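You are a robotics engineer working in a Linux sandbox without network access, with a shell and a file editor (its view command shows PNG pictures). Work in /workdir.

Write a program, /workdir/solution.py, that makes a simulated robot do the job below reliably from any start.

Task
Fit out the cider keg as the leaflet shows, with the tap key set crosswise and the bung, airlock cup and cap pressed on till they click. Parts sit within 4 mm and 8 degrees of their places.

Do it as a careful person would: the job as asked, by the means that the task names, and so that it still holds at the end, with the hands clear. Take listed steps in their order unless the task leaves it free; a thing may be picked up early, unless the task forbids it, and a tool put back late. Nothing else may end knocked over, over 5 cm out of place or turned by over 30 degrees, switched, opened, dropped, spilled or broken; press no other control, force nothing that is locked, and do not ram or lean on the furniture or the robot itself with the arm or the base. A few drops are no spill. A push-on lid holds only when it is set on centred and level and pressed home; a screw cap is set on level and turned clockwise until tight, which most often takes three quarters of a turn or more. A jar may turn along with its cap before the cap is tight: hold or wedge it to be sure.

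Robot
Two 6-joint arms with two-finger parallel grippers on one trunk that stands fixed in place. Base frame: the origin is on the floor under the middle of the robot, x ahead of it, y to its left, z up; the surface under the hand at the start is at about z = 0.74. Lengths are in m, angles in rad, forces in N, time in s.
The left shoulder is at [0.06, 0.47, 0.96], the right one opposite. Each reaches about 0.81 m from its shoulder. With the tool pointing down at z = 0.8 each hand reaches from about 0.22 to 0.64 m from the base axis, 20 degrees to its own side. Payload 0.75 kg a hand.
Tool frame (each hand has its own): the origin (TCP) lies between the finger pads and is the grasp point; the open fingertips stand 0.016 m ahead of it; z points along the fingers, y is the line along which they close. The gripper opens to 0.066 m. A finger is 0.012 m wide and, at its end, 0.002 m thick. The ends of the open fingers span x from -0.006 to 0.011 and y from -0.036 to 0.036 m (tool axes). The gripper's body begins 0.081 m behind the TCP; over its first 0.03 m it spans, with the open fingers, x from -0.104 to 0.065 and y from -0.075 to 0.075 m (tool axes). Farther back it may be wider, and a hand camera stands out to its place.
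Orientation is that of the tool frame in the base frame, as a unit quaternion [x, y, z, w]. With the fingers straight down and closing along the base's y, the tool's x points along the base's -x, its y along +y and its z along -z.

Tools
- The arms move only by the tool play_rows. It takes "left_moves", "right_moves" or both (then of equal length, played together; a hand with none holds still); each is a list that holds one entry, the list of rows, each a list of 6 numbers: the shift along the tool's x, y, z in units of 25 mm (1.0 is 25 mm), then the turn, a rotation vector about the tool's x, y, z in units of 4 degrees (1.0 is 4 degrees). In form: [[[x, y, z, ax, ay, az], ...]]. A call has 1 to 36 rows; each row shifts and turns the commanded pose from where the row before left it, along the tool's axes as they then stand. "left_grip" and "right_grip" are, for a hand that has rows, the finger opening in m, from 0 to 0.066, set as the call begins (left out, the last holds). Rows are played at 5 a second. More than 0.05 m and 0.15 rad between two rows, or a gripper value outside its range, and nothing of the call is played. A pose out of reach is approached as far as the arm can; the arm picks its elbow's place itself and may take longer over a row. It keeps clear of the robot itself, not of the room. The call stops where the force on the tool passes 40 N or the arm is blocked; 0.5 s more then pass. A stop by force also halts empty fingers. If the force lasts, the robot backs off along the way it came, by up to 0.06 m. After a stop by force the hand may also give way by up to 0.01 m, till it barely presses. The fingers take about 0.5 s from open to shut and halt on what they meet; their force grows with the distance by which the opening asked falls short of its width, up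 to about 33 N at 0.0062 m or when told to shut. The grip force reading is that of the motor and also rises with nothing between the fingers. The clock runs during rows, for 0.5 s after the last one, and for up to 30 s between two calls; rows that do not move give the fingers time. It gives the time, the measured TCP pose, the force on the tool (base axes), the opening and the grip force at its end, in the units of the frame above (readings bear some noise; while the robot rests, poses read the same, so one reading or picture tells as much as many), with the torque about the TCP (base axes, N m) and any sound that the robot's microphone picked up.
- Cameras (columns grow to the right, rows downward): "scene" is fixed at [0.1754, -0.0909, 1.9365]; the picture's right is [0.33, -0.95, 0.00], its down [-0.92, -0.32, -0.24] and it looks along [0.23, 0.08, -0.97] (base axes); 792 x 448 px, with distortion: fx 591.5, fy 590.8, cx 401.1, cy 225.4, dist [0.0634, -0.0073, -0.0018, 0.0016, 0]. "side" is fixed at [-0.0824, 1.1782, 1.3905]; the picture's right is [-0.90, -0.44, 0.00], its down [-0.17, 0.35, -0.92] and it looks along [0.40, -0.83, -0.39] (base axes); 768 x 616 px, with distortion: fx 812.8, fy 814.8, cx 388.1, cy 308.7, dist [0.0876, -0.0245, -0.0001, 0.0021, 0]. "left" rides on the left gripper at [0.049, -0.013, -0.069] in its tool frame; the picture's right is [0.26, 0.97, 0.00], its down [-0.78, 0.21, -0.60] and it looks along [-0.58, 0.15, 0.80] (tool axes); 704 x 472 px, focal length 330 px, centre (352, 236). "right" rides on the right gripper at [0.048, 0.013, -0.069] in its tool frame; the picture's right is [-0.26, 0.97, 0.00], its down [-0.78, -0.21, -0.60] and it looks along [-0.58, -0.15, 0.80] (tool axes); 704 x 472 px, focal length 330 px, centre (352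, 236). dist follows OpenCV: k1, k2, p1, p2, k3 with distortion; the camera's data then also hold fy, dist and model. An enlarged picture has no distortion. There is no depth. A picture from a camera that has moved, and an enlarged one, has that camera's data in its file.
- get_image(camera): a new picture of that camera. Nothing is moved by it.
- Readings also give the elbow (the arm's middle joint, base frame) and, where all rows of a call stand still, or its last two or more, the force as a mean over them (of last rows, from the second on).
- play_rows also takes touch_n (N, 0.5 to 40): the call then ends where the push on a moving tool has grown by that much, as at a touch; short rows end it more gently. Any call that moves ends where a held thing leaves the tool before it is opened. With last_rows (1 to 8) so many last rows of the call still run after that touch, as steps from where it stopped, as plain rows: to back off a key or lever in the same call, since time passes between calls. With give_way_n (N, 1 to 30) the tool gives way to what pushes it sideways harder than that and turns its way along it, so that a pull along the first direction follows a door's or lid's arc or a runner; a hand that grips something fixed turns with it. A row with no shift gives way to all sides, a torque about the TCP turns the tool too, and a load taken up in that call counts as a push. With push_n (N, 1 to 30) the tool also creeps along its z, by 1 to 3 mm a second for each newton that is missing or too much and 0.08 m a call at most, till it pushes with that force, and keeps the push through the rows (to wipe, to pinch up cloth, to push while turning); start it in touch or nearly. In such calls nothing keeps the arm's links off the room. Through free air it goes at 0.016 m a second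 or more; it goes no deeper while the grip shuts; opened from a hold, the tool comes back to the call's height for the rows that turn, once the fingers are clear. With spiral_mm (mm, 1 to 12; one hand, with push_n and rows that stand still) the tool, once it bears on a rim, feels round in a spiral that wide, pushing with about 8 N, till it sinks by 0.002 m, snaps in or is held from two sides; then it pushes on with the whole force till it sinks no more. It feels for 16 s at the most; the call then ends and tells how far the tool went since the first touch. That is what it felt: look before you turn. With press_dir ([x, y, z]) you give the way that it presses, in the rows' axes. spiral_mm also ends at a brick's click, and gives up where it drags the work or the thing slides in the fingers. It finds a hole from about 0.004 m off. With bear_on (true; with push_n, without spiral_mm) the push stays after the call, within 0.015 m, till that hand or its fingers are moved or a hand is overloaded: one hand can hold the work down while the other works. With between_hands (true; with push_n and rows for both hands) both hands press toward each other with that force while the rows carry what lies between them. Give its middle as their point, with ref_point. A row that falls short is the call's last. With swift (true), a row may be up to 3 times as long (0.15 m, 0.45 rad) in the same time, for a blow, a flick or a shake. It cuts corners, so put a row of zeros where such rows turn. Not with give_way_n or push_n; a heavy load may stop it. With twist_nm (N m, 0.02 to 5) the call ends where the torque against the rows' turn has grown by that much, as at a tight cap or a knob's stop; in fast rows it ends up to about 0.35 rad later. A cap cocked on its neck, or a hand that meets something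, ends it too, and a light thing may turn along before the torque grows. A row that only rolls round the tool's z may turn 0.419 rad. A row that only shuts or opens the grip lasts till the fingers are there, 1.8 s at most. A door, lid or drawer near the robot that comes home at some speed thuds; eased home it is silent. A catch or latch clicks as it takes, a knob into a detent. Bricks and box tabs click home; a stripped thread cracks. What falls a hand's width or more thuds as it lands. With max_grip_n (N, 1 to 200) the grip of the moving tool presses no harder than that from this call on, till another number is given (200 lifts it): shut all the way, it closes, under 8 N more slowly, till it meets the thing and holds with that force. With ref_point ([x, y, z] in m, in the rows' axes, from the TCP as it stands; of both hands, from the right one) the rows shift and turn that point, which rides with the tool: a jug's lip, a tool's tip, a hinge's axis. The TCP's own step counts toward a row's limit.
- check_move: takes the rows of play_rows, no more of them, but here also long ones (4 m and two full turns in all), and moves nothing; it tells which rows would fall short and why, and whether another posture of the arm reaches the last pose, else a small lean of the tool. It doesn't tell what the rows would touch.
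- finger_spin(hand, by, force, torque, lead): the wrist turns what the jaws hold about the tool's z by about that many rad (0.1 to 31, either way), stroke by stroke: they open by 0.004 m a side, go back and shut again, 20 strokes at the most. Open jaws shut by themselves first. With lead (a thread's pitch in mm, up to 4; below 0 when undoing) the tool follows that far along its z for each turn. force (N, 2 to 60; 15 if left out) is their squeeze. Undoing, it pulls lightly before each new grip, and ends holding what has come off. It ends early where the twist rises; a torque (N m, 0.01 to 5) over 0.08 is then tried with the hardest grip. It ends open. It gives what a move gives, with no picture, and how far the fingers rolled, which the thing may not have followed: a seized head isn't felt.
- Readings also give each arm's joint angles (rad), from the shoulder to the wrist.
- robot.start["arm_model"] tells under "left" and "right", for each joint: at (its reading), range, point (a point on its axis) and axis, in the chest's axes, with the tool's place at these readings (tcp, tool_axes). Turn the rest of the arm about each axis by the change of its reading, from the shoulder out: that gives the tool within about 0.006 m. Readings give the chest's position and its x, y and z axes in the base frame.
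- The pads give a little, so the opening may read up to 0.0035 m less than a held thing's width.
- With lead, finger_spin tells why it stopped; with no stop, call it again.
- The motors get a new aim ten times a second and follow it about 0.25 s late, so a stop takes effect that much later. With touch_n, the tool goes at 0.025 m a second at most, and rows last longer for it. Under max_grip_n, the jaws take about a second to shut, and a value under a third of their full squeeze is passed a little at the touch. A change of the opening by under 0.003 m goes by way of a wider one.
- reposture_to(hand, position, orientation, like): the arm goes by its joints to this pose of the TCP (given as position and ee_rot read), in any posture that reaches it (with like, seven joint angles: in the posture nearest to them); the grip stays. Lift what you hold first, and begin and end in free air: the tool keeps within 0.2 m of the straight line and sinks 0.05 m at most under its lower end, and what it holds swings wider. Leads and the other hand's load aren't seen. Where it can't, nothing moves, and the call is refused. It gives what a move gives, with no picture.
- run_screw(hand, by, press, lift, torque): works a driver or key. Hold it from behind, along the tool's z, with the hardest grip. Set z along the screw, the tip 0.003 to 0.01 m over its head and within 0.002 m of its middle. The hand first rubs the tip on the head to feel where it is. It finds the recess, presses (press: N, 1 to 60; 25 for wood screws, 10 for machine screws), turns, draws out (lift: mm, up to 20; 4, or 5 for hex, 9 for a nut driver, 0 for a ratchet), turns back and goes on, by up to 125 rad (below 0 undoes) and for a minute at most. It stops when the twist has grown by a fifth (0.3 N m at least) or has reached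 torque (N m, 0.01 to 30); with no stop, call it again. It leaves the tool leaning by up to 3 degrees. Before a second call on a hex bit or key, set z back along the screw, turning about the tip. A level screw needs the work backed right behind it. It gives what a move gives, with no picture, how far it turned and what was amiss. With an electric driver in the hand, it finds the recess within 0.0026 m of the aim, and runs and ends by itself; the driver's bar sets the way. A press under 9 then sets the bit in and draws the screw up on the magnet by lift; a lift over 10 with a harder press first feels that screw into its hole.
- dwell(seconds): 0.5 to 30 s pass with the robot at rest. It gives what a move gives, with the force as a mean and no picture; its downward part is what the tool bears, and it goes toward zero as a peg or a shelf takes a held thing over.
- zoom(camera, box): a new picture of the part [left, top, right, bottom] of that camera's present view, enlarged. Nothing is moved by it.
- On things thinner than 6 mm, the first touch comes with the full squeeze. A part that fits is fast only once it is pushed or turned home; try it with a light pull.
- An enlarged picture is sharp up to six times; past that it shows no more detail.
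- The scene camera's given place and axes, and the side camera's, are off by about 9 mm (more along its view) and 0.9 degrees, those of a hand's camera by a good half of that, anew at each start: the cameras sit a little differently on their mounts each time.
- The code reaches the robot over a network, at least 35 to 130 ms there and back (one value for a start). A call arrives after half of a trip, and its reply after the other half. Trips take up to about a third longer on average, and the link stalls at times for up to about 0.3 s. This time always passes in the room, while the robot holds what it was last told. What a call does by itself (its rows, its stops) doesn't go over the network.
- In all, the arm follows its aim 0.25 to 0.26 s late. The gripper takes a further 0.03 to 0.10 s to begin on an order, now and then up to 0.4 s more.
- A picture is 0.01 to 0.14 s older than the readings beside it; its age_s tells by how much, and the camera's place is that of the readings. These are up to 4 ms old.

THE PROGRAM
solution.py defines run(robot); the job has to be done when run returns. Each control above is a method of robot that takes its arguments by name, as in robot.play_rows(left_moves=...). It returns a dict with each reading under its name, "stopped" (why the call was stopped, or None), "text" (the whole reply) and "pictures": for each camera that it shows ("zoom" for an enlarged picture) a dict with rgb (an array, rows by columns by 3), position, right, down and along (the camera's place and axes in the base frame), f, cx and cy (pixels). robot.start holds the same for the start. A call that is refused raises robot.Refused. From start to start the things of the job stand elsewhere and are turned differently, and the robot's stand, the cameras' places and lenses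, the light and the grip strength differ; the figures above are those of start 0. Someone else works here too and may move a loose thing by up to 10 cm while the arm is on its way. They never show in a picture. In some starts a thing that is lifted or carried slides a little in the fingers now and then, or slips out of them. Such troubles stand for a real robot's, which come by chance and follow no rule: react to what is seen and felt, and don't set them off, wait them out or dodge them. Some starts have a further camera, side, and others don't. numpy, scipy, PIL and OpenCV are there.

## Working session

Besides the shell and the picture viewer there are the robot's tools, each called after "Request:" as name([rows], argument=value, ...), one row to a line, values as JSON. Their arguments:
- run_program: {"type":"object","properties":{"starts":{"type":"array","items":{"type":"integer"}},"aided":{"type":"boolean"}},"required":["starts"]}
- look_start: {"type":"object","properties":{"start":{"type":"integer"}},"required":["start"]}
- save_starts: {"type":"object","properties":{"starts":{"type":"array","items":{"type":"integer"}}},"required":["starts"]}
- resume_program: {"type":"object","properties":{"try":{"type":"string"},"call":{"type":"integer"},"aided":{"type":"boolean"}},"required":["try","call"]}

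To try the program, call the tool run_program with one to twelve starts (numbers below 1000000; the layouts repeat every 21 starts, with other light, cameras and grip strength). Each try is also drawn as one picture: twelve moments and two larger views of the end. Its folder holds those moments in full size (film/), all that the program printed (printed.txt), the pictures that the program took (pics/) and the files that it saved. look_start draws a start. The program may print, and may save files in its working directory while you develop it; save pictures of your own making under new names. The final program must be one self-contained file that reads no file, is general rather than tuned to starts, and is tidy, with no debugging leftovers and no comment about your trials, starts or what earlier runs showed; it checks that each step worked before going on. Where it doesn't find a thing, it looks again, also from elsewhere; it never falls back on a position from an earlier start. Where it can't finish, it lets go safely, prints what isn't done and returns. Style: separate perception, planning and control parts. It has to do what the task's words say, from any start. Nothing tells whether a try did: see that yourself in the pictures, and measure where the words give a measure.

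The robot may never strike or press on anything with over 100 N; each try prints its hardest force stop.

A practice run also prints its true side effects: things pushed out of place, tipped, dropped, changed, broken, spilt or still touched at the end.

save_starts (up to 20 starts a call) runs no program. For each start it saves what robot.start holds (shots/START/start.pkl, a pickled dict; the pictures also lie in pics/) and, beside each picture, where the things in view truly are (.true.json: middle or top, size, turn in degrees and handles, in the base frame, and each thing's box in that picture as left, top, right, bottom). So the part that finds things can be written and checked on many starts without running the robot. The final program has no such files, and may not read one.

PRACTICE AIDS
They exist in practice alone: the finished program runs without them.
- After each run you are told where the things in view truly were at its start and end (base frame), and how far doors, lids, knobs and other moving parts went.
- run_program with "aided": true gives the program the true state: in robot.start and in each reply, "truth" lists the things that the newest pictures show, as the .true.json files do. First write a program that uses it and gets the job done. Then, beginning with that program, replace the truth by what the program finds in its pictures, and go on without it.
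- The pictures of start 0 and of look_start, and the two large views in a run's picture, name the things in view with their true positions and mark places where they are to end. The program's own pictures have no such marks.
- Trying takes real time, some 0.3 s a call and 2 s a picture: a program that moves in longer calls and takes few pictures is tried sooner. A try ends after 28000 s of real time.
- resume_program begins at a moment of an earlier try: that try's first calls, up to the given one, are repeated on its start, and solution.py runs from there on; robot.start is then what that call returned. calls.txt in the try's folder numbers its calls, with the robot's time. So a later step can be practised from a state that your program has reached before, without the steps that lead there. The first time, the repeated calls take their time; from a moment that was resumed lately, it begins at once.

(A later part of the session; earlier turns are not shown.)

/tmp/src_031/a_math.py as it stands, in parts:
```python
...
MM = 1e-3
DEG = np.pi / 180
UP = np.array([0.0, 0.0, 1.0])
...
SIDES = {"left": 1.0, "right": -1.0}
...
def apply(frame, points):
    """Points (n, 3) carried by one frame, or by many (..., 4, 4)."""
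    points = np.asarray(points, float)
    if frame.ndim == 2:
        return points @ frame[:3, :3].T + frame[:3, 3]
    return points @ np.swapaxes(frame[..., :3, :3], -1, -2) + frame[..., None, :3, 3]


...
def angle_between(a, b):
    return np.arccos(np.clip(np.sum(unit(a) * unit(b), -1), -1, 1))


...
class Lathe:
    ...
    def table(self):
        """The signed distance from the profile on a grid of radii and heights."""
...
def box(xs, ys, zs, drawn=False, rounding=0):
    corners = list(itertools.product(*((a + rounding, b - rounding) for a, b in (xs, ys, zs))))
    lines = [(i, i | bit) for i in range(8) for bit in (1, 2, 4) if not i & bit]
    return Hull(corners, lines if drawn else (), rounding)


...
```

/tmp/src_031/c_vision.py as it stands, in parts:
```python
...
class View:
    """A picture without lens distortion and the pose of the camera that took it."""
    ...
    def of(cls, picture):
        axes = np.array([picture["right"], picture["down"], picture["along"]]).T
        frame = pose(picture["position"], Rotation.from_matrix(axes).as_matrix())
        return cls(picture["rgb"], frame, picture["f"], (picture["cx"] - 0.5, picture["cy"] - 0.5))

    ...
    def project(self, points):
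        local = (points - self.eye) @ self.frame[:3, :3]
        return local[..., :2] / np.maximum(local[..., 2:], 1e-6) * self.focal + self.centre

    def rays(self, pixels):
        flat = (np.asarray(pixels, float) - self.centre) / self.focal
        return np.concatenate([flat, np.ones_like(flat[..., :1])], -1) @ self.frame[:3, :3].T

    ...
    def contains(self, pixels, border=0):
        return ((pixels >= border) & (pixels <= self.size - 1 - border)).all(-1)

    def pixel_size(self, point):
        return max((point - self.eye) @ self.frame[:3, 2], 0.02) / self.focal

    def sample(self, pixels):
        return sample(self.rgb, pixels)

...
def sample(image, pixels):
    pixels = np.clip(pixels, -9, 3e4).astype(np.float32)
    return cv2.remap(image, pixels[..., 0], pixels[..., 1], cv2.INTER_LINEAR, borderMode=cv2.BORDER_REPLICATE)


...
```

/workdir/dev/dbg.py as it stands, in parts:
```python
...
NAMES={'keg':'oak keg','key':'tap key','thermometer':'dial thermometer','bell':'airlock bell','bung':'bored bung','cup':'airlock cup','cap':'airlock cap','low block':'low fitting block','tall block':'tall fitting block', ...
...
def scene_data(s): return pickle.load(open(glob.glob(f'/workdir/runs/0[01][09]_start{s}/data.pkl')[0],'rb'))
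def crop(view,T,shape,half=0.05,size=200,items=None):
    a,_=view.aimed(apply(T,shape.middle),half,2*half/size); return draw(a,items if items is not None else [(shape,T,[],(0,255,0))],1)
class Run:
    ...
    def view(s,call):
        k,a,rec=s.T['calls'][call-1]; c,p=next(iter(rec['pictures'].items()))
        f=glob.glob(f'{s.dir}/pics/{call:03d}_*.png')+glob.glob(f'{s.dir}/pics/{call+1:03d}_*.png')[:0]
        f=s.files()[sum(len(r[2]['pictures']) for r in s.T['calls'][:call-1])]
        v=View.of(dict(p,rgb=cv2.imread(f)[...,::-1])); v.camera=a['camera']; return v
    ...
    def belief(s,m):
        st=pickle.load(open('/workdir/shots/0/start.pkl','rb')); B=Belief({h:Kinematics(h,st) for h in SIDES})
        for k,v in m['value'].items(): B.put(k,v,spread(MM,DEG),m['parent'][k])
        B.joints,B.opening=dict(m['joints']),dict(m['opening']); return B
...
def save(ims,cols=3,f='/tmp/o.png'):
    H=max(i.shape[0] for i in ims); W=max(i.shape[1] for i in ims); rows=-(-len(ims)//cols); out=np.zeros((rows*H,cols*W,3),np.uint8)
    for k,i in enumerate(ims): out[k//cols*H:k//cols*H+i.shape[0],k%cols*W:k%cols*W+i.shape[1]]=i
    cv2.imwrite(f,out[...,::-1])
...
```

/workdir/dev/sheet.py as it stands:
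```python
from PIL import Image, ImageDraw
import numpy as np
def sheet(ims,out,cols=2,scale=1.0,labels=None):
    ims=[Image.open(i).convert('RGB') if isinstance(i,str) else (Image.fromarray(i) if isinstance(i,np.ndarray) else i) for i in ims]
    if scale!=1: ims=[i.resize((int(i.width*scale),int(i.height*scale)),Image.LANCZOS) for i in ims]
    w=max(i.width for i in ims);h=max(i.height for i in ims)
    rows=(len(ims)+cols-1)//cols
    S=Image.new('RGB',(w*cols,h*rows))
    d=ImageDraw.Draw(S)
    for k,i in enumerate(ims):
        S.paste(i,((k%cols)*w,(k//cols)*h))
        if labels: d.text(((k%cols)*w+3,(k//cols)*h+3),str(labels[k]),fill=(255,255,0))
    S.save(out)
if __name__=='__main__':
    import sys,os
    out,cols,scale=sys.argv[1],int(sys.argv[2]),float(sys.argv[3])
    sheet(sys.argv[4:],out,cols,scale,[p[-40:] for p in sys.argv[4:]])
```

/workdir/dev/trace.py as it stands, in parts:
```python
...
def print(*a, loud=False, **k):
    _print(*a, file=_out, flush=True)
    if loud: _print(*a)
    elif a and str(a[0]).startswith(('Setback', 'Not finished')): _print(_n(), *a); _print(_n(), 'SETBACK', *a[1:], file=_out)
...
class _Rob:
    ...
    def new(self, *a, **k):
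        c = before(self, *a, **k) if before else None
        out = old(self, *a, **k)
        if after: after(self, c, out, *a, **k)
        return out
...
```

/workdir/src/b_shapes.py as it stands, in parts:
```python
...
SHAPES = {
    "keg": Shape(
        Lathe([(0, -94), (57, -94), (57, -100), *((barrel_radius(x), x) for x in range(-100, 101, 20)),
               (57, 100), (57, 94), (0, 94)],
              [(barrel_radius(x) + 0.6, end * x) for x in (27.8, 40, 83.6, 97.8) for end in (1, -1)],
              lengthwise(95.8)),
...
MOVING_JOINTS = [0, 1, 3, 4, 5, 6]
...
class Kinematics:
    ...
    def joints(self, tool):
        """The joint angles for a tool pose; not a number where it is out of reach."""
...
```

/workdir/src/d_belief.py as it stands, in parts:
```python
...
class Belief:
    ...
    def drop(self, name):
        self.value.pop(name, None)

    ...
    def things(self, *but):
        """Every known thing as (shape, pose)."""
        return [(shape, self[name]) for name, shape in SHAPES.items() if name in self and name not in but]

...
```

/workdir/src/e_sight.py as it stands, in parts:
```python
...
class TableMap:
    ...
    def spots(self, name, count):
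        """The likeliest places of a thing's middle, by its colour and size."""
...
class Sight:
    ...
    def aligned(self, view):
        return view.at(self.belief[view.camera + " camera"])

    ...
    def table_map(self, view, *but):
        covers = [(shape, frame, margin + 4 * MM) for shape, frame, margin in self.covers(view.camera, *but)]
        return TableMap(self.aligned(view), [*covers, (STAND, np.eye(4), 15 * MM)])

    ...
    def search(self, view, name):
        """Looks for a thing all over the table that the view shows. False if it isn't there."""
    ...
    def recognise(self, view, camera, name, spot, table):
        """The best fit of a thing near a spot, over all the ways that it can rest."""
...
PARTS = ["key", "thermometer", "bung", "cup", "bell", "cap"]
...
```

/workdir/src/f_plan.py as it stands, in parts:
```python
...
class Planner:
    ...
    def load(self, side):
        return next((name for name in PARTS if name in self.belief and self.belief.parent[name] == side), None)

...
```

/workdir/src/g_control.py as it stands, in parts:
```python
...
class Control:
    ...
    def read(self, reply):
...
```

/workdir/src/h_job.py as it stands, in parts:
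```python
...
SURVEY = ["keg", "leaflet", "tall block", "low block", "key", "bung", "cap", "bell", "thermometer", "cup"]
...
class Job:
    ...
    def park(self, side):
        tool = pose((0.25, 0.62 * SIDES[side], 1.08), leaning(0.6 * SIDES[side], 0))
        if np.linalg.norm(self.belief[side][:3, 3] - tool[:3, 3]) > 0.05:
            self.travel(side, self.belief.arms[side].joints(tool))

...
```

View /tmp/o.png

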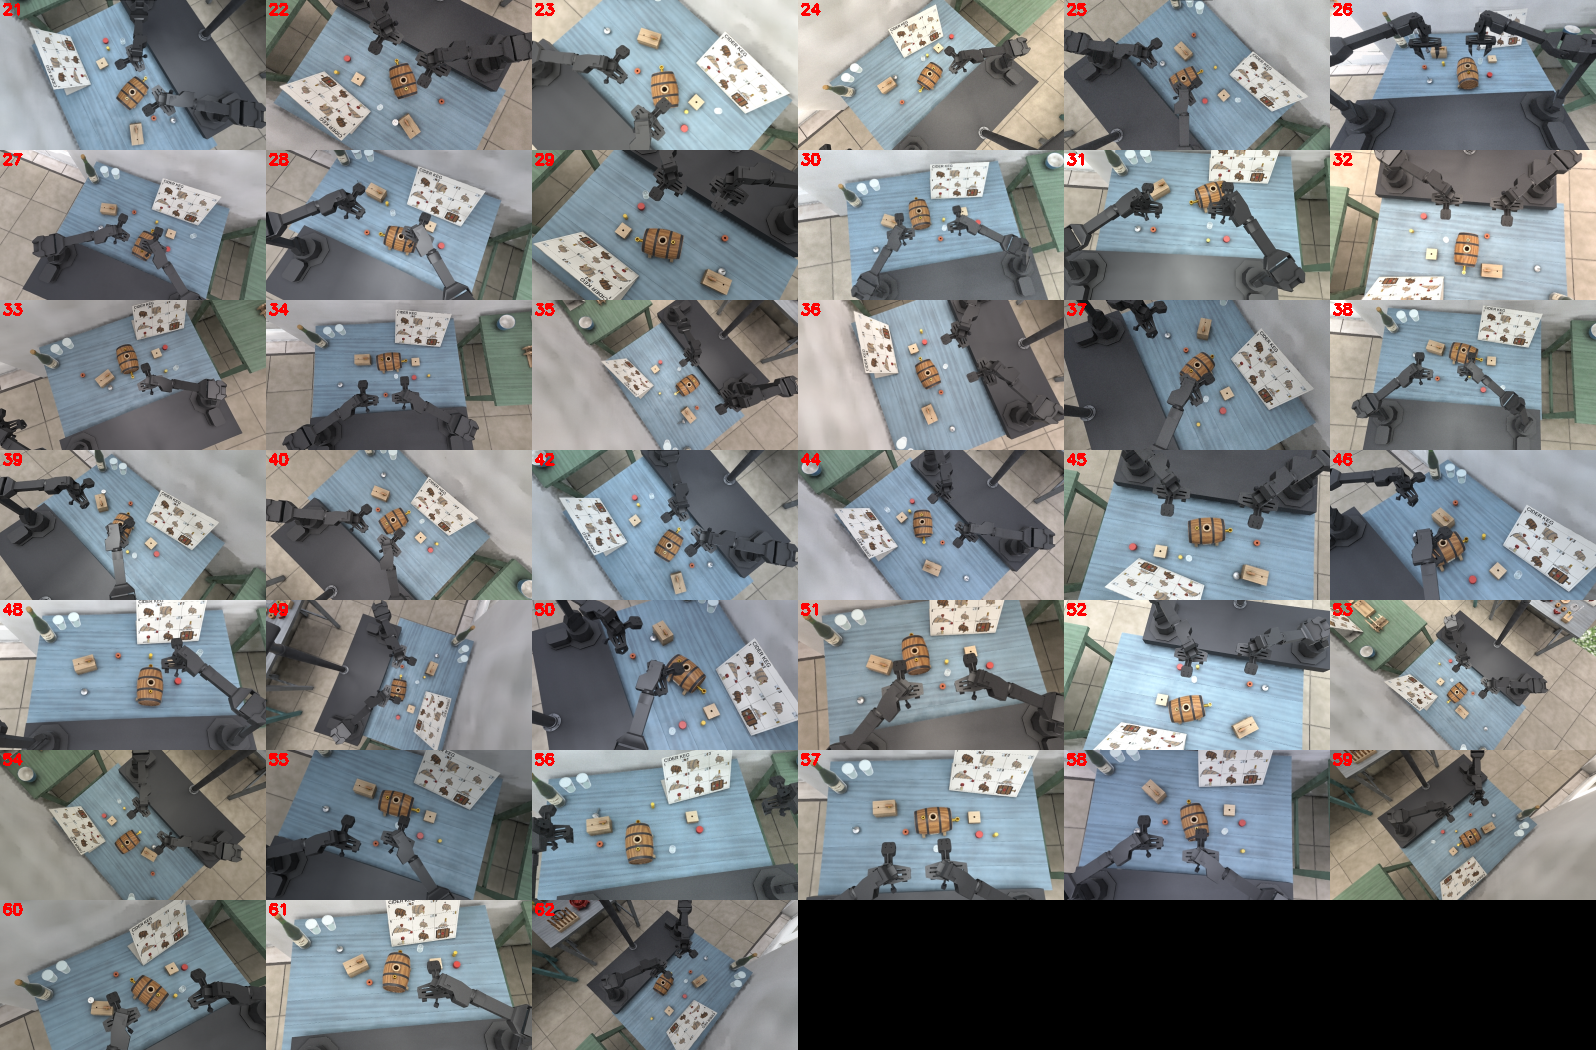

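```bash
cd /workdir; cat dev/build.sh; python - <<'E'
exec(open('/workdir/dev/dbg.py').read())
D=scene_data(3); print(D.keys(), D['out'].keys(), len(D['out']['tiles']), D['truth'].keys()); print(D['truth']['airlock cup'])
# truth by layout, from every saved start
import os
L={}
for s in range(63):
    for f in glob.glob(f'/workdir/shots/{s}/pics/*.true.json'):
        t=json.load(open(f))
        for x in (t if isinstance(t,list) else t.get('things',t.get('truth',[]))): L.setdefault(s%21,{})[x['name']]=x
for s in range(21):
    L[s]={**L.get(s,{}),**scene_data(s)['truth']}
print({s:len(v) for s,v in L.items()}); pickle.dump(L,open('/workdir/dev/layouts.pkl','wb'))
print([ (s,[n for n in NAMES.values() if n not in L[s]]) for s in range(21) if any(n not in L[s] for n in NAMES.values())])
E
cat > dev/x6.py <<'E'
def _run(robot):
    import os, json
    J = Job(robot); L = _pk.load(open('/workdir/dev/layouts.pkl', 'rb'))
    for side in SIDES: J.park(side)
    keg = [t for t in robot.start['truth'] if t['name'] in ('oak keg', 'airlock cap', 'bored bung', 'tap key')][0]
    layout = min(L, key=lambda k: np.linalg.norm(np.array(L[k][keg['name']]['centre']) - keg['centre']))
    W, H = J.sight.lenses['scene'].size
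    last = lambda: None
    def zoom(box): return robot.zoom(camera='scene', box=[float(b) for b in box])['pictures']['zoom']
    out = dict(one=zoom([0, 0, W, H]), tiles=[])
    lens = J.sight.lenses['scene']
    for x in (0.28, 0.5, 0.72):
        for y in (-0.5, -0.25, 0, 0.25, 0.5):
            c = np.clip(lens.project(np.array([x, y, 0.75])), [W / 8, H / 8], [W * 7 / 8, H * 7 / 8])
            out['tiles'].append(zoom([c[0] - W / 8, c[1] - H / 8, c[0] + W / 8, c[1] + H / 8]))
    names = {'keg':'oak keg','key':'tap key','thermometer':'dial thermometer','bell':'airlock bell','bung':'bored bung','cup':'airlock cup','cap':'airlock cap','low block':'low fitting block','tall block':'tall fitting block','leaflet':'leaflet'}
    for n, full in names.items():
        if full in L[layout]:
            p = np.array(L[layout][full]['centre']); half = lens.size / 2 * np.clip((1.5 * SHAPES[n].radius + 20 * MM) / lens.pixel_size(p) / (H / 2), 1 / 6, 1)
            m = np.clip(lens.project(p), half, lens.size - half); out[n] = zoom(np.clip(np.r_[m - half, m + half], 0, [W, H, W, H]).round(1))
    r = {k: v for k, v in J.control.reply.items() if k != 'pictures'}
    _pk.dump(dict(out=out, truth=L[layout], r=r, start=robot.start), open('data.pkl', 'wb'))
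E
dev/build.sh dev/x6.py
```

```text
#!/bin/bash
# build.sh [final]
cd /workdir
if [ "$1" = final ]; then cat src/*.py > solution.py; else cat src/*.py dev/trace.py $@ > solution.py; fi
python -m py_compile solution.py && wc -l solution.py
dict_keys(['out', 'truth', 'r']) dict_keys(['full', 'one', 'tiles', 'oak keg', 'tap key', 'dial thermometer', 'airlock bell', 'bored bung', 'airlock cup', 'airlock cap', 'low fitting block', 'tall fitting block']) 4 dict_keys(['oak keg', 'tap key', 'dial thermometer', 'airlock bell', 'bored bung', 'airlock cup', 'airlock cap', 'low fitting block', 'tall fitting block'])
{'name': 'airlock cup', 'centre': [0.554, -0.074, 0.779], 'size': [0.036, 0.036, 0.079], 'yaw': -13.0, 'tilt': 0, 'foot_top_z': [0.74, 0.819]}
{0: 9, 1: 8, 2: 9, 3: 9, 4: 9, 5: 9, 6: 9, 7: 10, 8: 9, 9: 9, 10: 9, 11: 9, 12: 9, 13: 9, 14: 9, 15: 8, 16: 9, 17: 9, 18: 9, 19: 9, 20: 8}
[(0, ['leaflet']), (1, ['tall fitting block', 'leaflet']), (2, ['leaflet']), (3, ['leaflet']), (4, ['leaflet']), (5, ['leaflet']), (6, ['leaflet']), (8, ['leaflet']), (9, ['leaflet']), (10, ['leaflet']), (11, ['leaflet']), (12, ['leaflet']), (13, ['leaflet']), (14, ['leaflet']), (15, ['tall fitting block', 'leaflet']), (16, ['leaflet']), (17, ['leaflet']), (18, ['leaflet']), (19, ['leaflet']), (20, ['low fitting block', 'leaflet'])]
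2252 solution.py
```

Request:
run_program(starts=[23,32,52,36,61,48,35,49,53,59,62,26], aided=true)

```text
start 23: the program ran to its end; ended at 12 s after 27 calls; force stops 0; side effects: none; picture: runs/041_start23/film.png
truly, at the start (base frame, m): oak keg middle [0.47, -0.101, 0.831], turned 52.0 degrees; tap key middle [0.638, 0.147, 0.811], turned -64.0 degrees; dial thermometer middle [0.476, 0.417, 0.778], turned -38.0 degrees; airlock bell middle [0.456, -0.295, 0.763], turned -92.0 degrees; bored bung middle [0.427, 0.088, 0.755], turned -91.0 degrees; airlock cup middle [0.588, -0.422, 0.779], turned 28.0 degrees; airlock cap middle [0.379, -0.354, 0.753], turned 96.0 degrees; tall fitting block middle [0.623, 0.177, 0.776], turned -64.0 degrees; low fitting block middle [0.54, -0.3, 0.754], turned -90.0 degrees
truly, at the end (base frame, m): oak keg middle [0.47, -0.101, 0.831], turned 52.0 degrees; tap key middle [0.638, 0.147, 0.811], turned -64.0 degrees; dial thermometer middle [0.476, 0.417, 0.778], turned -38.0 degrees; airlock bell middle [0.456, -0.295, 0.763], turned -92.0 degrees; bored bung middle [0.427, 0.088, 0.755], turned -91.0 degrees; airlock cup middle [0.588, -0.422, 0.779], turned 28.0 degrees; airlock cap middle [0.379, -0.354, 0.753], turned 96.0 degrees
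real 22 s cpu 0 s calls 27 pics 25

start 32: the program ran to its end; ended at 11 s after 27 calls; force stops 0; side effects: none; picture: runs/041_start32/film.png
truly, at the start (base frame, m): oak keg middle [0.526, 0.03, 0.831], turned -3.0 degrees; tap key middle [0.617, 0.168, 0.811], turned -90.0 degrees; dial thermometer middle [0.581, 0.508, 0.778], turned 136.0 degrees; airlock bell middle [0.395, -0.352, 0.763], turned -71.0 degrees; bored bung middle [0.392, 0.164, 0.755], turned -124.0 degrees; airlock cup middle [0.44, -0.11, 0.779], turned -145.0 degrees; airlock cap middle [0.283, -0.284, 0.753], turned 48.0 degrees; low fitting block middle [0.54, -0.2, 0.754], turned -90.0 degrees
truly, at the end (base frame, m): oak keg middle [0.526, 0.03, 0.831], turned -3.0 degrees; tap key middle [0.617, 0.168, 0.811], turned -90.0 degrees; dial thermometer middle [0.581, 0.508, 0.778], turned 136.0 degrees; airlock bell middle [0.395, -0.352, 0.763], turned -71.0 degrees; bored bung middle [0.392, 0.164, 0.755], turned -124.0 degrees; airlock cup middle [0.44, -0.11, 0.779], turned -145.0 degrees; airlock cap middle [0.283, -0.284, 0.753], turned 48.0 degrees
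real 24 s cpu 0 s calls 27 pics 25

start 52: the program ran to its end; ended at 12 s after 27 calls; force stops 0; side effects: none; picture: runs/041_start52/film.png
truly, at the start (base frame, m): oak keg middle [0.563, -0.198, 0.831], turned 111.0 degrees; tap key middle [0.636, 0.114, 0.811], turned -54.0 degrees; dial thermometer middle [0.34, 0.253, 0.778], turned -49.0 degrees; airlock bell middle [0.281, -0.212, 0.763], turned -13.0 degrees; bored bung middle [0.337, 0.148, 0.755], turned 55.0 degrees; airlock cup middle [0.376, -0.217, 0.779], turned 63.0 degrees; airlock cap middle [0.299, -0.331, 0.753], turned -130.0 degrees; low fitting block middle [0.54, -0.4, 0.754], turned -90.0 degrees
truly, at the end (base frame, m): oak keg middle [0.563, -0.198, 0.831], turned 111.0 degrees; tap key middle [0.636, 0.114, 0.811], turned -54.0 degrees; dial thermometer middle [0.34, 0.253, 0.778], turned -49.0 degrees; airlock bell middle [0.281, -0.212, 0.763], turned -13.0 degrees; bored bung middle [0.337, 0.148, 0.755], turned 55.0 degrees; airlock cup middle [0.376, -0.217, 0.779], turned 63.0 degrees; airlock cap middle [0.299, -0.331, 0.753], turned -130.0 degrees
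real 26 s cpu 0 s calls 27 pics 25

start 36: the program ran to its end; ended at 11 s after 26 calls; force stops 0; side effects: none; picture: runs/041_start36/film.png
truly, at the start (base frame, m): oak keg middle [0.559, -0.077, 0.831], turned -86.0 degrees; tap key middle [0.659, 0.202, 0.811], turned -87.0 degrees; dial thermometer middle [0.537, 0.411, 0.778], turned -67.0 degrees; airlock bell middle [0.477, -0.415, 0.763], turned 63.0 degrees; bored bung middle [0.512, 0.114, 0.755], turned 107.0 degrees; airlock cup middle [0.404, -0.064, 0.779], turned -95.0 degrees; airlock cap middle [0.484, -0.322, 0.753], turned -92.0 degrees; low fitting block middle [0.59, -0.3, 0.754], turned -90.0 degrees
truly, at the end (base frame, m): oak keg middle [0.559, -0.077, 0.831], turned -86.0 degrees; tap key middle [0.659, 0.202, 0.811], turned -87.0 degrees; dial thermometer middle [0.537, 0.411, 0.778], turned -67.0 degrees; airlock bell middle [0.477, -0.415, 0.763], turned 63.0 degrees; bored bung middle [0.512, 0.114, 0.755], turned 107.0 degrees; airlock cup middle [0.404, -0.064, 0.779], turned -95.0 degrees; airlock cap middle [0.484, -0.322, 0.753], turned -92.0 degrees
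real 23 s cpu 0 s calls 26 pics 24

start 61: the program ran to its end; ended at 11 s after 27 calls; force stops 0; side effects: none; picture: runs/041_start61/film.png
truly, at the start (base frame, m): oak keg middle [0.503, 0.04, 0.831], turned -13.0 degrees; tap key middle [0.576, 0.255, 0.811], turned -67.0 degrees; dial thermometer middle [0.7, 0.395, 0.778], turned -25.0 degrees; airlock bell middle [0.595, -0.326, 0.763], turned -19.0 degrees; bored bung middle [0.455, 0.212, 0.755], turned 16.0 degrees; airlock cup middle [0.641, -0.112, 0.779], turned -137.0 degrees; airlock cap middle [0.525, -0.328, 0.753], turned 72.0 degrees; low fitting block middle [0.54, -0.2, 0.754], turned -90.0 degrees
truly, at the end (base frame, m): oak keg middle [0.503, 0.04, 0.831], turned -13.0 degrees; tap key middle [0.576, 0.255, 0.811], turned -67.0 degrees; dial thermometer middle [0.7, 0.395, 0.778], turned -25.0 degrees; airlock bell middle [0.595, -0.326, 0.763], turned -19.0 degrees; bored bung middle [0.455, 0.212, 0.755], turned 16.0 degrees; airlock cup middle [0.641, -0.112, 0.779], turned -137.0 degrees; airlock cap middle [0.525, -0.328, 0.753], turned 72.0 degrees
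real 23 s cpu 0 s calls 27 pics 25

start 48: the program ran to its end; ended at 8 s after 27 calls; force stops 0; side effects: none; picture: runs/041_start48/film.png
truly, at the start (base frame, m): oak keg middle [0.383, -0.084, 0.831], turned -6.0 degrees; tap key middle [0.546, 0.287, 0.811], turned -74.0 degrees; dial thermometer middle [0.365, 0.322, 0.778], turned -133.0 degrees; airlock bell middle [0.589, -0.106, 0.763], turned -64.0 degrees; bored bung middle [0.601, 0.108, 0.755], turned 83.0 degrees; airlock cup middle [0.585, -0.417, 0.779], turned 128.0 degrees; airlock cap middle [0.411, -0.267, 0.753], turned 26.0 degrees; low fitting block middle [0.54, -0.25, 0.754], turned -90.0 degrees
truly, at the end (base frame, m): oak keg middle [0.383, -0.084, 0.831], turned -6.0 degrees; tap key middle [0.546, 0.287, 0.811], turned -74.0 degrees; dial thermometer middle [0.365, 0.322, 0.778], turned -133.0 degrees; airlock bell middle [0.589, -0.106, 0.763], turned -64.0 degrees; bored bung middle [0.601, 0.108, 0.755], turned 83.0 degrees; airlock cup middle [0.585, -0.417, 0.779], turned 128.0 degrees; airlock cap middle [0.411, -0.267, 0.753], turned 26.0 degrees
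real 19 s cpu 0 s calls 27 pics 25

start 35: the program ran to its end; ended at 10 s after 27 calls; force stops 0; side effects: none; picture: runs/041_start35/film.png
truly, at the start (base frame, m): oak keg middle [0.414, 0.181, 0.831], turned -1.0 degrees; tap key middle [0.549, 0.379, 0.811], turned -88.0 degrees; dial thermometer middle [0.656, 0.432, 0.752], turned -162.0 degrees; airlock bell middle [0.651, 0.083, 0.763], turned 36.0 degrees; bored bung middle [0.439, 0.416, 0.755], turned 33.0 degrees; airlock cup middle [0.343, 0.003, 0.779], turned -136.0 degrees; airlock cap middle [0.451, -0.181, 0.753], turned -69.0 degrees; low fitting block middle [0.54, -0.15, 0.754], turned -90.0 degrees; tall fitting block middle [0.548, 0.412, 0.776], turned -88.0 degrees
truly, at the end (base frame, m): oak keg middle [0.414, 0.181, 0.831], turned -1.0 degrees; tap key middle [0.549, 0.379, 0.811], turned -88.0 degrees; dial thermometer middle [0.656, 0.432, 0.752], turned -162.0 degrees; airlock bell middle [0.651, 0.083, 0.763], turned 36.0 degrees; bored bung middle [0.439, 0.416, 0.755], turned 33.0 degrees; airlock cup middle [0.343, 0.003, 0.779], turned -136.0 degrees; airlock cap middle [0.451, -0.181, 0.753], turned -69.0 degrees
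real 22 s cpu 0 s calls 27 pics 25

start 49: the program ran to its end; ended at 11 s after 28 calls; force stops 0; side effects: none; picture: runs/041_start49/film.png
truly, at the start (base frame, m): oak keg middle [0.351, 0.017, 0.831], turned 99.0 degrees; tap key middle [0.604, 0.274, 0.811], turned -95.0 degrees; dial thermometer middle [0.624, 0.468, 0.778], turned -15.0 degrees; airlock bell middle [0.567, 0.201, 0.763], turned -171.0 degrees; bored bung middle [0.312, 0.233, 0.755], turned -143.0 degrees; airlock cup middle [0.512, 0.127, 0.779], turned 22.0 degrees; airlock cap middle [0.444, -0.27, 0.753], turned -114.0 degrees; low fitting block middle [0.54, -0.15, 0.754], turned -90.0 degrees
truly, at the end (base frame, m): oak keg middle [0.351, 0.017, 0.831], turned 99.0 degrees; tap key middle [0.604, 0.274, 0.811], turned -95.0 degrees; dial thermometer middle [0.624, 0.468, 0.778], turned -15.0 degrees; airlock bell middle [0.567, 0.201, 0.763], turned -171.0 degrees; bored bung middle [0.312, 0.233, 0.755], turned -143.0 degrees; airlock cup middle [0.512, 0.127, 0.779], turned 22.0 degrees; airlock cap middle [0.444, -0.27, 0.753], turned -114.0 degrees
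real 26 s cpu 0 s calls 28 pics 26

start 53: the program ran to its end; ended at 11 s after 27 calls; force stops 0; side effects: none; picture: runs/041_start53/film.png
truly, at the start (base frame, m): oak keg middle [0.526, 0.03, 0.831], turned -3.0 degrees; tap key middle [0.617, 0.168, 0.811], turned -90.0 degrees; dial thermometer middle [0.581, 0.508, 0.778], turned 136.0 degrees; airlock bell middle [0.395, -0.352, 0.763], turned -71.0 degrees; bored bung middle [0.392, 0.164, 0.755], turned -124.0 degrees; airlock cup middle [0.44, -0.11, 0.779], turned -145.0 degrees; airlock cap middle [0.283, -0.284, 0.753], turned 48.0 degrees; low fitting block middle [0.54, -0.2, 0.754], turned -90.0 degrees
truly, at the end (base frame, m): oak keg middle [0.526, 0.03, 0.831], turned -3.0 degrees; tap key middle [0.617, 0.168, 0.811], turned -90.0 degrees; dial thermometer middle [0.581, 0.508, 0.778], turned 136.0 degrees; airlock bell middle [0.395, -0.352, 0.763], turned -71.0 degrees; bored bung middle [0.392, 0.164, 0.755], turned -124.0 degrees; airlock cup middle [0.44, -0.11, 0.779], turned -145.0 degrees; airlock cap middle [0.283, -0.284, 0.753], turned 48.0 degrees
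real 23 s cpu 0 s calls 27 pics 25

start 59: the program ran to its end; ended at 11 s after 27 calls; force stops 0; side effects: none; picture: runs/041_start59/film.png
truly, at the start (base frame, m): oak keg middle [0.553, -0.054, 0.831], turned -102.0 degrees; tap key middle [0.602, 0.168, 0.811], turned -104.0 degrees; dial thermometer middle [0.548, 0.364, 0.778], turned -24.0 degrees; airlock bell middle [0.4, -0.085, 0.763], turned -156.0 degrees; bored bung middle [0.363, 0.164, 0.755], turned 159.0 degrees; airlock cup middle [0.324, -0.34, 0.779], turned 164.0 degrees; airlock cap middle [0.302, -0.199, 0.753], turned -76.0 degrees; tall fitting block middle [0.61, 0.2, 0.776], turned -104.0 degrees; low fitting block middle [0.54, -0.25, 0.754], turned -90.0 degrees
truly, at the end (base frame, m): oak keg middle [0.553, -0.054, 0.831], turned -102.0 degrees; tap key middle [0.602, 0.168, 0.811], turned -104.0 degrees; dial thermometer middle [0.548, 0.364, 0.778], turned -24.0 degrees; airlock bell middle [0.4, -0.085, 0.763], turned -156.0 degrees; bored bung middle [0.363, 0.164, 0.755], turned 159.0 degrees; airlock cup middle [0.324, -0.34, 0.779], turned 164.0 degrees; airlock cap middle [0.302, -0.199, 0.753], turned -76.0 degrees
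real 21 s cpu 0 s calls 27 pics 25

start 62: the program ran to its end; ended at 12 s after 26 calls; force stops 0; side effects: none; picture: runs/041_start62/film.png
truly, at the start (base frame, m): oak keg middle [0.323, -0.066, 0.831], turned 99.0 degrees; tap key middle [0.573, 0.155, 0.811], turned -104.0 degrees; dial thermometer middle [0.476, 0.46, 0.778], turned 50.0 degrees; airlock bell middle [0.459, -0.416, 0.763], turned -95.0 degrees; bored bung middle [0.447, 0.214, 0.755], turned 170.0 degrees; airlock cup middle [0.474, 0.094, 0.779], turned -160.0 degrees; airlock cap middle [0.568, -0.033, 0.753], turned 132.0 degrees; tall fitting block middle [0.581, 0.187, 0.776], turned -104.0 degrees
truly, at the end (base frame, m): oak keg middle [0.323, -0.066, 0.831], turned 99.0 degrees; tap key middle [0.573, 0.155, 0.811], turned -104.0 degrees; dial thermometer middle [0.476, 0.46, 0.778], turned 50.0 degrees; airlock bell middle [0.459, -0.416, 0.763], turned -95.0 degrees; bored bung middle [0.447, 0.214, 0.755], turned 170.0 degrees; airlock cup middle [0.474, 0.094, 0.779], turned -160.0 degrees; airlock cap middle [0.568, -0.033, 0.753], turned 132.0 degrees
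real 26 s cpu 0 s calls 26 pics 24

start 26: the program ran to its end; ended at 11 s after 27 calls; force stops 0; side effects: none; picture: runs/041_start26/film.png
truly, at the start (base frame, m): oak keg middle [0.37, -0.064, 0.831], turned 3.0 degrees; tap key middle [0.626, 0.135, 0.811], turned -93.0 degrees; dial thermometer middle [0.343, 0.226, 0.778], turned -76.0 degrees; airlock bell middle [0.501, 0.127, 0.763], turned -32.0 degrees; bored bung middle [0.473, 0.281, 0.755], turned -10.0 degrees; airlock cup middle [0.494, -0.185, 0.779], turned 8.0 degrees; airlock cap middle [0.372, -0.249, 0.753], turned 27.0 degrees; low fitting block middle [0.54, -0.3, 0.754], turned -90.0 degrees; tall fitting block middle [0.627, 0.168, 0.776], turned -93.0 degrees
truly, at the end (base frame, m): oak keg middle [0.37, -0.064, 0.831], turned 3.0 degrees; tap key middle [0.626, 0.135, 0.811], turned -93.0 degrees; dial thermometer middle [0.343, 0.226, 0.778], turned -76.0 degrees; airlock bell middle [0.501, 0.127, 0.763], turned -32.0 degrees; bored bung middle [0.473, 0.281, 0.755], turned -10.0 degrees; airlock cup middle [0.494, -0.185, 0.779], turned 8.0 degrees; airlock cap middle [0.372, -0.249, 0.753], turned 27.0 degrees
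real 21 s cpu 0 s calls 27 pics 25
```

```bash
cd /workdir; dev/build.sh; cat > dev/bench.py <<'E'
exec(open('/workdir/dev/dbg.py').read())
LAY=pickle.load(open('/workdir/dev/layouts.pkl','rb'))
class Rec:
    def __init__(s,n):
        s.D=pickle.load(open(sorted(glob.glob(f'/workdir/runs/*_start{n}/data.pkl'))[-1 if n>20 else 0],'rb')) if n>20 else scene_data(n)
        s.start=s.D.get('start') or pickle.load(open(f'/workdir/shots/{n}/start.pkl','rb')); o=s.D['out']; s.Refused=KeyError
        s.own=[v for k,v in o.items() if k not in('one','tiles','full')]
        s.src=sorted([o['one'],*o['tiles'],*s.own],key=lambda p:p['f']); s.one=o['one']; s.n=0
    def zoom(s,camera,box):
        s.n+=1; one=s.one; H,W=one['rgb'].shape[:2]; m=W/(box[2]-box[0])
        if m<1.05: return dict(pictures=dict(zoom=one))
        p=dict(one,f=one['f']*m,cx=(one['cx']-box[0])*m,cy=(one['cy']-box[1])*m); v=View.of(p); c=v.eye+v.rays(v.size/2)
        best=None
        for q in s.own+s.D['out']['tiles']:
            w=View.of(q); off=np.abs((w.project(c)-w.size/2)/w.size).max()
            if 0.6<q['f']/p['f']<1.3 and off<0.3:
                k=off+abs(np.log(q['f']/p['f']))
                if best is None or k<best[0]: best=k,q
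        if best: return dict(pictures=dict(zoom=best[1]))
        out=np.zeros((H,W,3),np.float32); pts=v.eye+v.rays(np.indices((W,H)).T)
        for q in s.src:
            w=View.of(q); u=w.project(pts); ok=w.contains(u,-1); new=w.sample(u)
            if q is not one and ok.sum()>50: new=new*np.median(out[ok]+1,0)/np.median(new[ok]+1,0)
            out[ok]=new[ok]
        p['rgb']=np.clip(out,0,255).astype(np.uint8); return dict(pictures=dict(zoom=p))
def job(n):
    R=Rec(n); J=Job(R)
    for h in SIDES: J.belief.joints[h]=np.array(R.D['r'][h+'_joint angles'])[MOVING_JOINTS]
    return R,J
def bench(n,quiet=False):
    R,J=job(n); S,B=J.sight,J.belief; view=S.view('scene'); row=[]; L=LAY[n%21]
    for name in SURVEY:
        t=L.get(NAMES[name]); got=[]; old=S.recognise
        def rec(*a):
            out=old(*a); f=out[0]
            got.append((f.score,t and f.frame is not None and np.linalg.norm((apply(f.frame,SHAPES[name].middle)-t['centre'])[:2])<0.055)); return out
        S.recognise=rec; J.search(view,name); S.recognise=old
        if name in PARTS and name!='key' and not quiet:
            keep=dict(B.value); cov=B.covariance.copy(); B.drop(name); table=S.table_map(view,name); false=0
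            for spot in table.spots(name,5):
                if np.linalg.norm((spot-t['centre'])[:2])>0.07 and not any(np.linalg.norm(apply(f,sh.middle)-spot)<25*MM for sh,f in B.things()):
                    f=S.recognise(S.aligned(S.view('scene',spot,1.5*SHAPES[name].radius+20*MM)),'scene',name,spot,table)[0]; false=max(false,f.score)
            B.value=keep; B.covariance=cov
        else: false=None
        s=name[:3]
        if name not in B: s+=' MISSING'
        elif t:
            d=np.linalg.norm((apply(B[name],SHAPES[name].middle)-t['centre'])[:2]); tilt=angle_between(B[name][:3,2],UP)/DEG
            if d>0.055: s+=' WRONG'
            elif abs(tilt-t.get('tilt',0))>15: s+=' TILT%.0f'%tilt
        if got: s+=' %.2f'%max([g[0] for g in got if g[1] or not t] or [0])+('' if len(got)==1 else '#%d'%len(got))
        if false: s+='/%.2f'%false
        row.append(s)
    print(n,' '.join(row),flush=True); return J
if __name__=='__main__':
    for n in eval(sys.argv[1]): bench(n,len(sys.argv)>2)
E
(python dev/bench.py "[23,32,52,36,61,48]" > /tmp/b1 2>&1 &  python dev/bench.py "[35,49,53,59,62,26]" > /tmp/b2 2>&1; wait); cat /tmp/b1 /tmp/b2
```

```text
2230 solution.py
23 keg 0.93 lea 0.65#3 tal 0.83 low 0.83 key bun 0.97/0.18 cap 0.91 bel 0.73 the 0.84/0.48 cup WRONG 0.39#6/0.46
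32 keg 0.92 lea 0.93#2 tal 0.96 low WRONG 0.00#6 key bun 0.97/0.32 cap 0.93 bel 0.79 the 0.88/0.46 cup WRONG 0.39#6/0.44
52 keg 0.94 lea 0.85#2 tal 0.89 low 0.86 key bun 0.94/0.20 cap 0.94 bel 0.81 the 0.84#2/0.62 cup 0.42#6/0.26
36 keg 0.92 lea 0.74 tal 0.89 low 0.85 key bun 0.89 cap 0.91 bel 0.81 the 0.89/0.32 cup 0.56/0.35
61 keg 0.92 lea 0.91 tal 0.91 low 0.84 key bun 0.95 cap 0.88 bel 0.74 the 0.79/0.35 cup 0.64/0.23
48 keg 0.92 lea 0.93 tal 0.89 low 0.84 key bun 0.92 cap 0.92 bel 0.71 the 0.82/0.46 cup 0.68#3/0.33
35 keg 0.93 lea 0.66 tal 0.96 low 0.91 key bun 0.93/0.21 cap 0.92 bel 0.82 the 0.77/0.47 cup 0.61/0.54
49 keg 0.93 lea 0.66 tal 0.84 low 0.86 key bun 0.93/0.11 cap 0.95 bel 0.81 the 0.82/0.48 cup 0.65/0.51
53 keg 0.93 lea 0.64#4 tal 0.90 low 0.83 key bun 0.90/0.13 cap 0.93 bel 0.86 the 0.90/0.45 cup 0.56/0.65
59 keg 0.92 lea 0.64#5 tal 0.92 low 0.84 key bun 0.93/0.51 cap 0.93 bel 0.80 the 0.88/0.47 cup 0.65/0.45
62 keg 0.93 lea 0.60#4 tal 0.89 low 0.92 key bun 0.91/0.09 cap 0.92 bel 0.89 the 0.85/0.54 cup 0.70/0.34
26 keg 0.90 lea 0.73 tal 0.84#2 low 0.79 key bun 0.95 cap 0.81 bel 0.81 the 0.74/0.45 cup WRONG 0.00#6/0.40
```

```bash
cd /workdir; cat > /tmp/a.py <<'E'
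exec(open('/workdir/dev/bench.py').read().split("if __name__")[0])
ims=[]
for n in (23,32,52,35,49,53,59,62):
    R,J=job(n); S,B=J.sight,J.belief; view=S.view('scene')
    for name in SURVEY[:-1]: J.search(view,name)
    v=S.aligned(S.view('scene',apply(B['leaflet'],SHAPES['leaflet'].middle),0.3)); ims.append(crop(v,B['leaflet'],SHAPES['leaflet'],0.24,260))
    table=S.table_map(view,'cup'); t=np.array(LAY[n%21]['airlock cup']['centre']); res=[]
    for spot in table.spots('cup',5):
        v=S.aligned(S.view('scene',spot,1.5*SHAPES['cup'].radius+20*MM)); f=S.recognise(v,'scene','cup',spot,table)[0]
        if f.frame is not None: res.append((np.linalg.norm((spot-t)[:2])<0.07,f.score,f,v,spot))
    for want in (True,False):
        r=max([r for r in res if r[0]==want],key=lambda r:r[1],default=None)
        if r is None: ims.append(np.zeros((260,260,3),np.uint8)); continue
        im=crop(r[3],r[2].frame,SHAPES['cup'],0.065,260).copy(); cv2.putText(im,'%d %.2f %d,%d t%d'%(n,r[1],*r[4][:2]*1e3,angle_between(r[2].frame[:3,2],UP)/DEG),(2,14),0,0.5,(255,0,0),2); ims.append(im)
save(ims,6)
E
python /tmp/a.py; grep -n '"leaflet"\|"cup"\|"low block"' -A3 src/b_shapes.py | head -30
```

```text
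40:    "low block": Shape(box((-35, 35), (-35, 35), (0, 28), drawn=True), hole_rim(5.3, 28)),
41-    "key": Shape(
42-        Lathe([(0, 0), (5.5, 0), (7, 2), (7, 24), (10.5, 24), (10.5, 28), (4.5, 34), (0, 34)],
43-              [(5.5, 0), (7, 2), (10.5, 24), (10.5, 28)]),
--
49:    "cup": Shape(Lathe([(0, 0), (3.4, 0), (4.9, 3), (4.9, 23), (18, 26), (18, 72), (15.5, 72), (15.5, 29), (4.9, 29),
50-                        (4.9, 75), (3.1, 79), (0, 79)], [(3.4, 0), (18, 26), (18, 72), (15.5, 72), (3.1, 79)]),
51-                 clear=True),
52-    "bell": Shape(Lathe([(0, 0), (11, 0), (11, 43), (9, 45), (0, 45)], [(11, 0), (9, 0), (11, 43), (9, 45)])),
--
54:    "leaflet": Shape(Hull([(x, y, z) for y, z in ((0, 0), (135, 265), (193, 0)) for x in (-210, 210)],
55-                          [(0, 1), (0, 2), (1, 3), (2, 3)])),
56-}
57-STAND = Shape(box((-300, 170), (-650, 650), (700, 820)),
```

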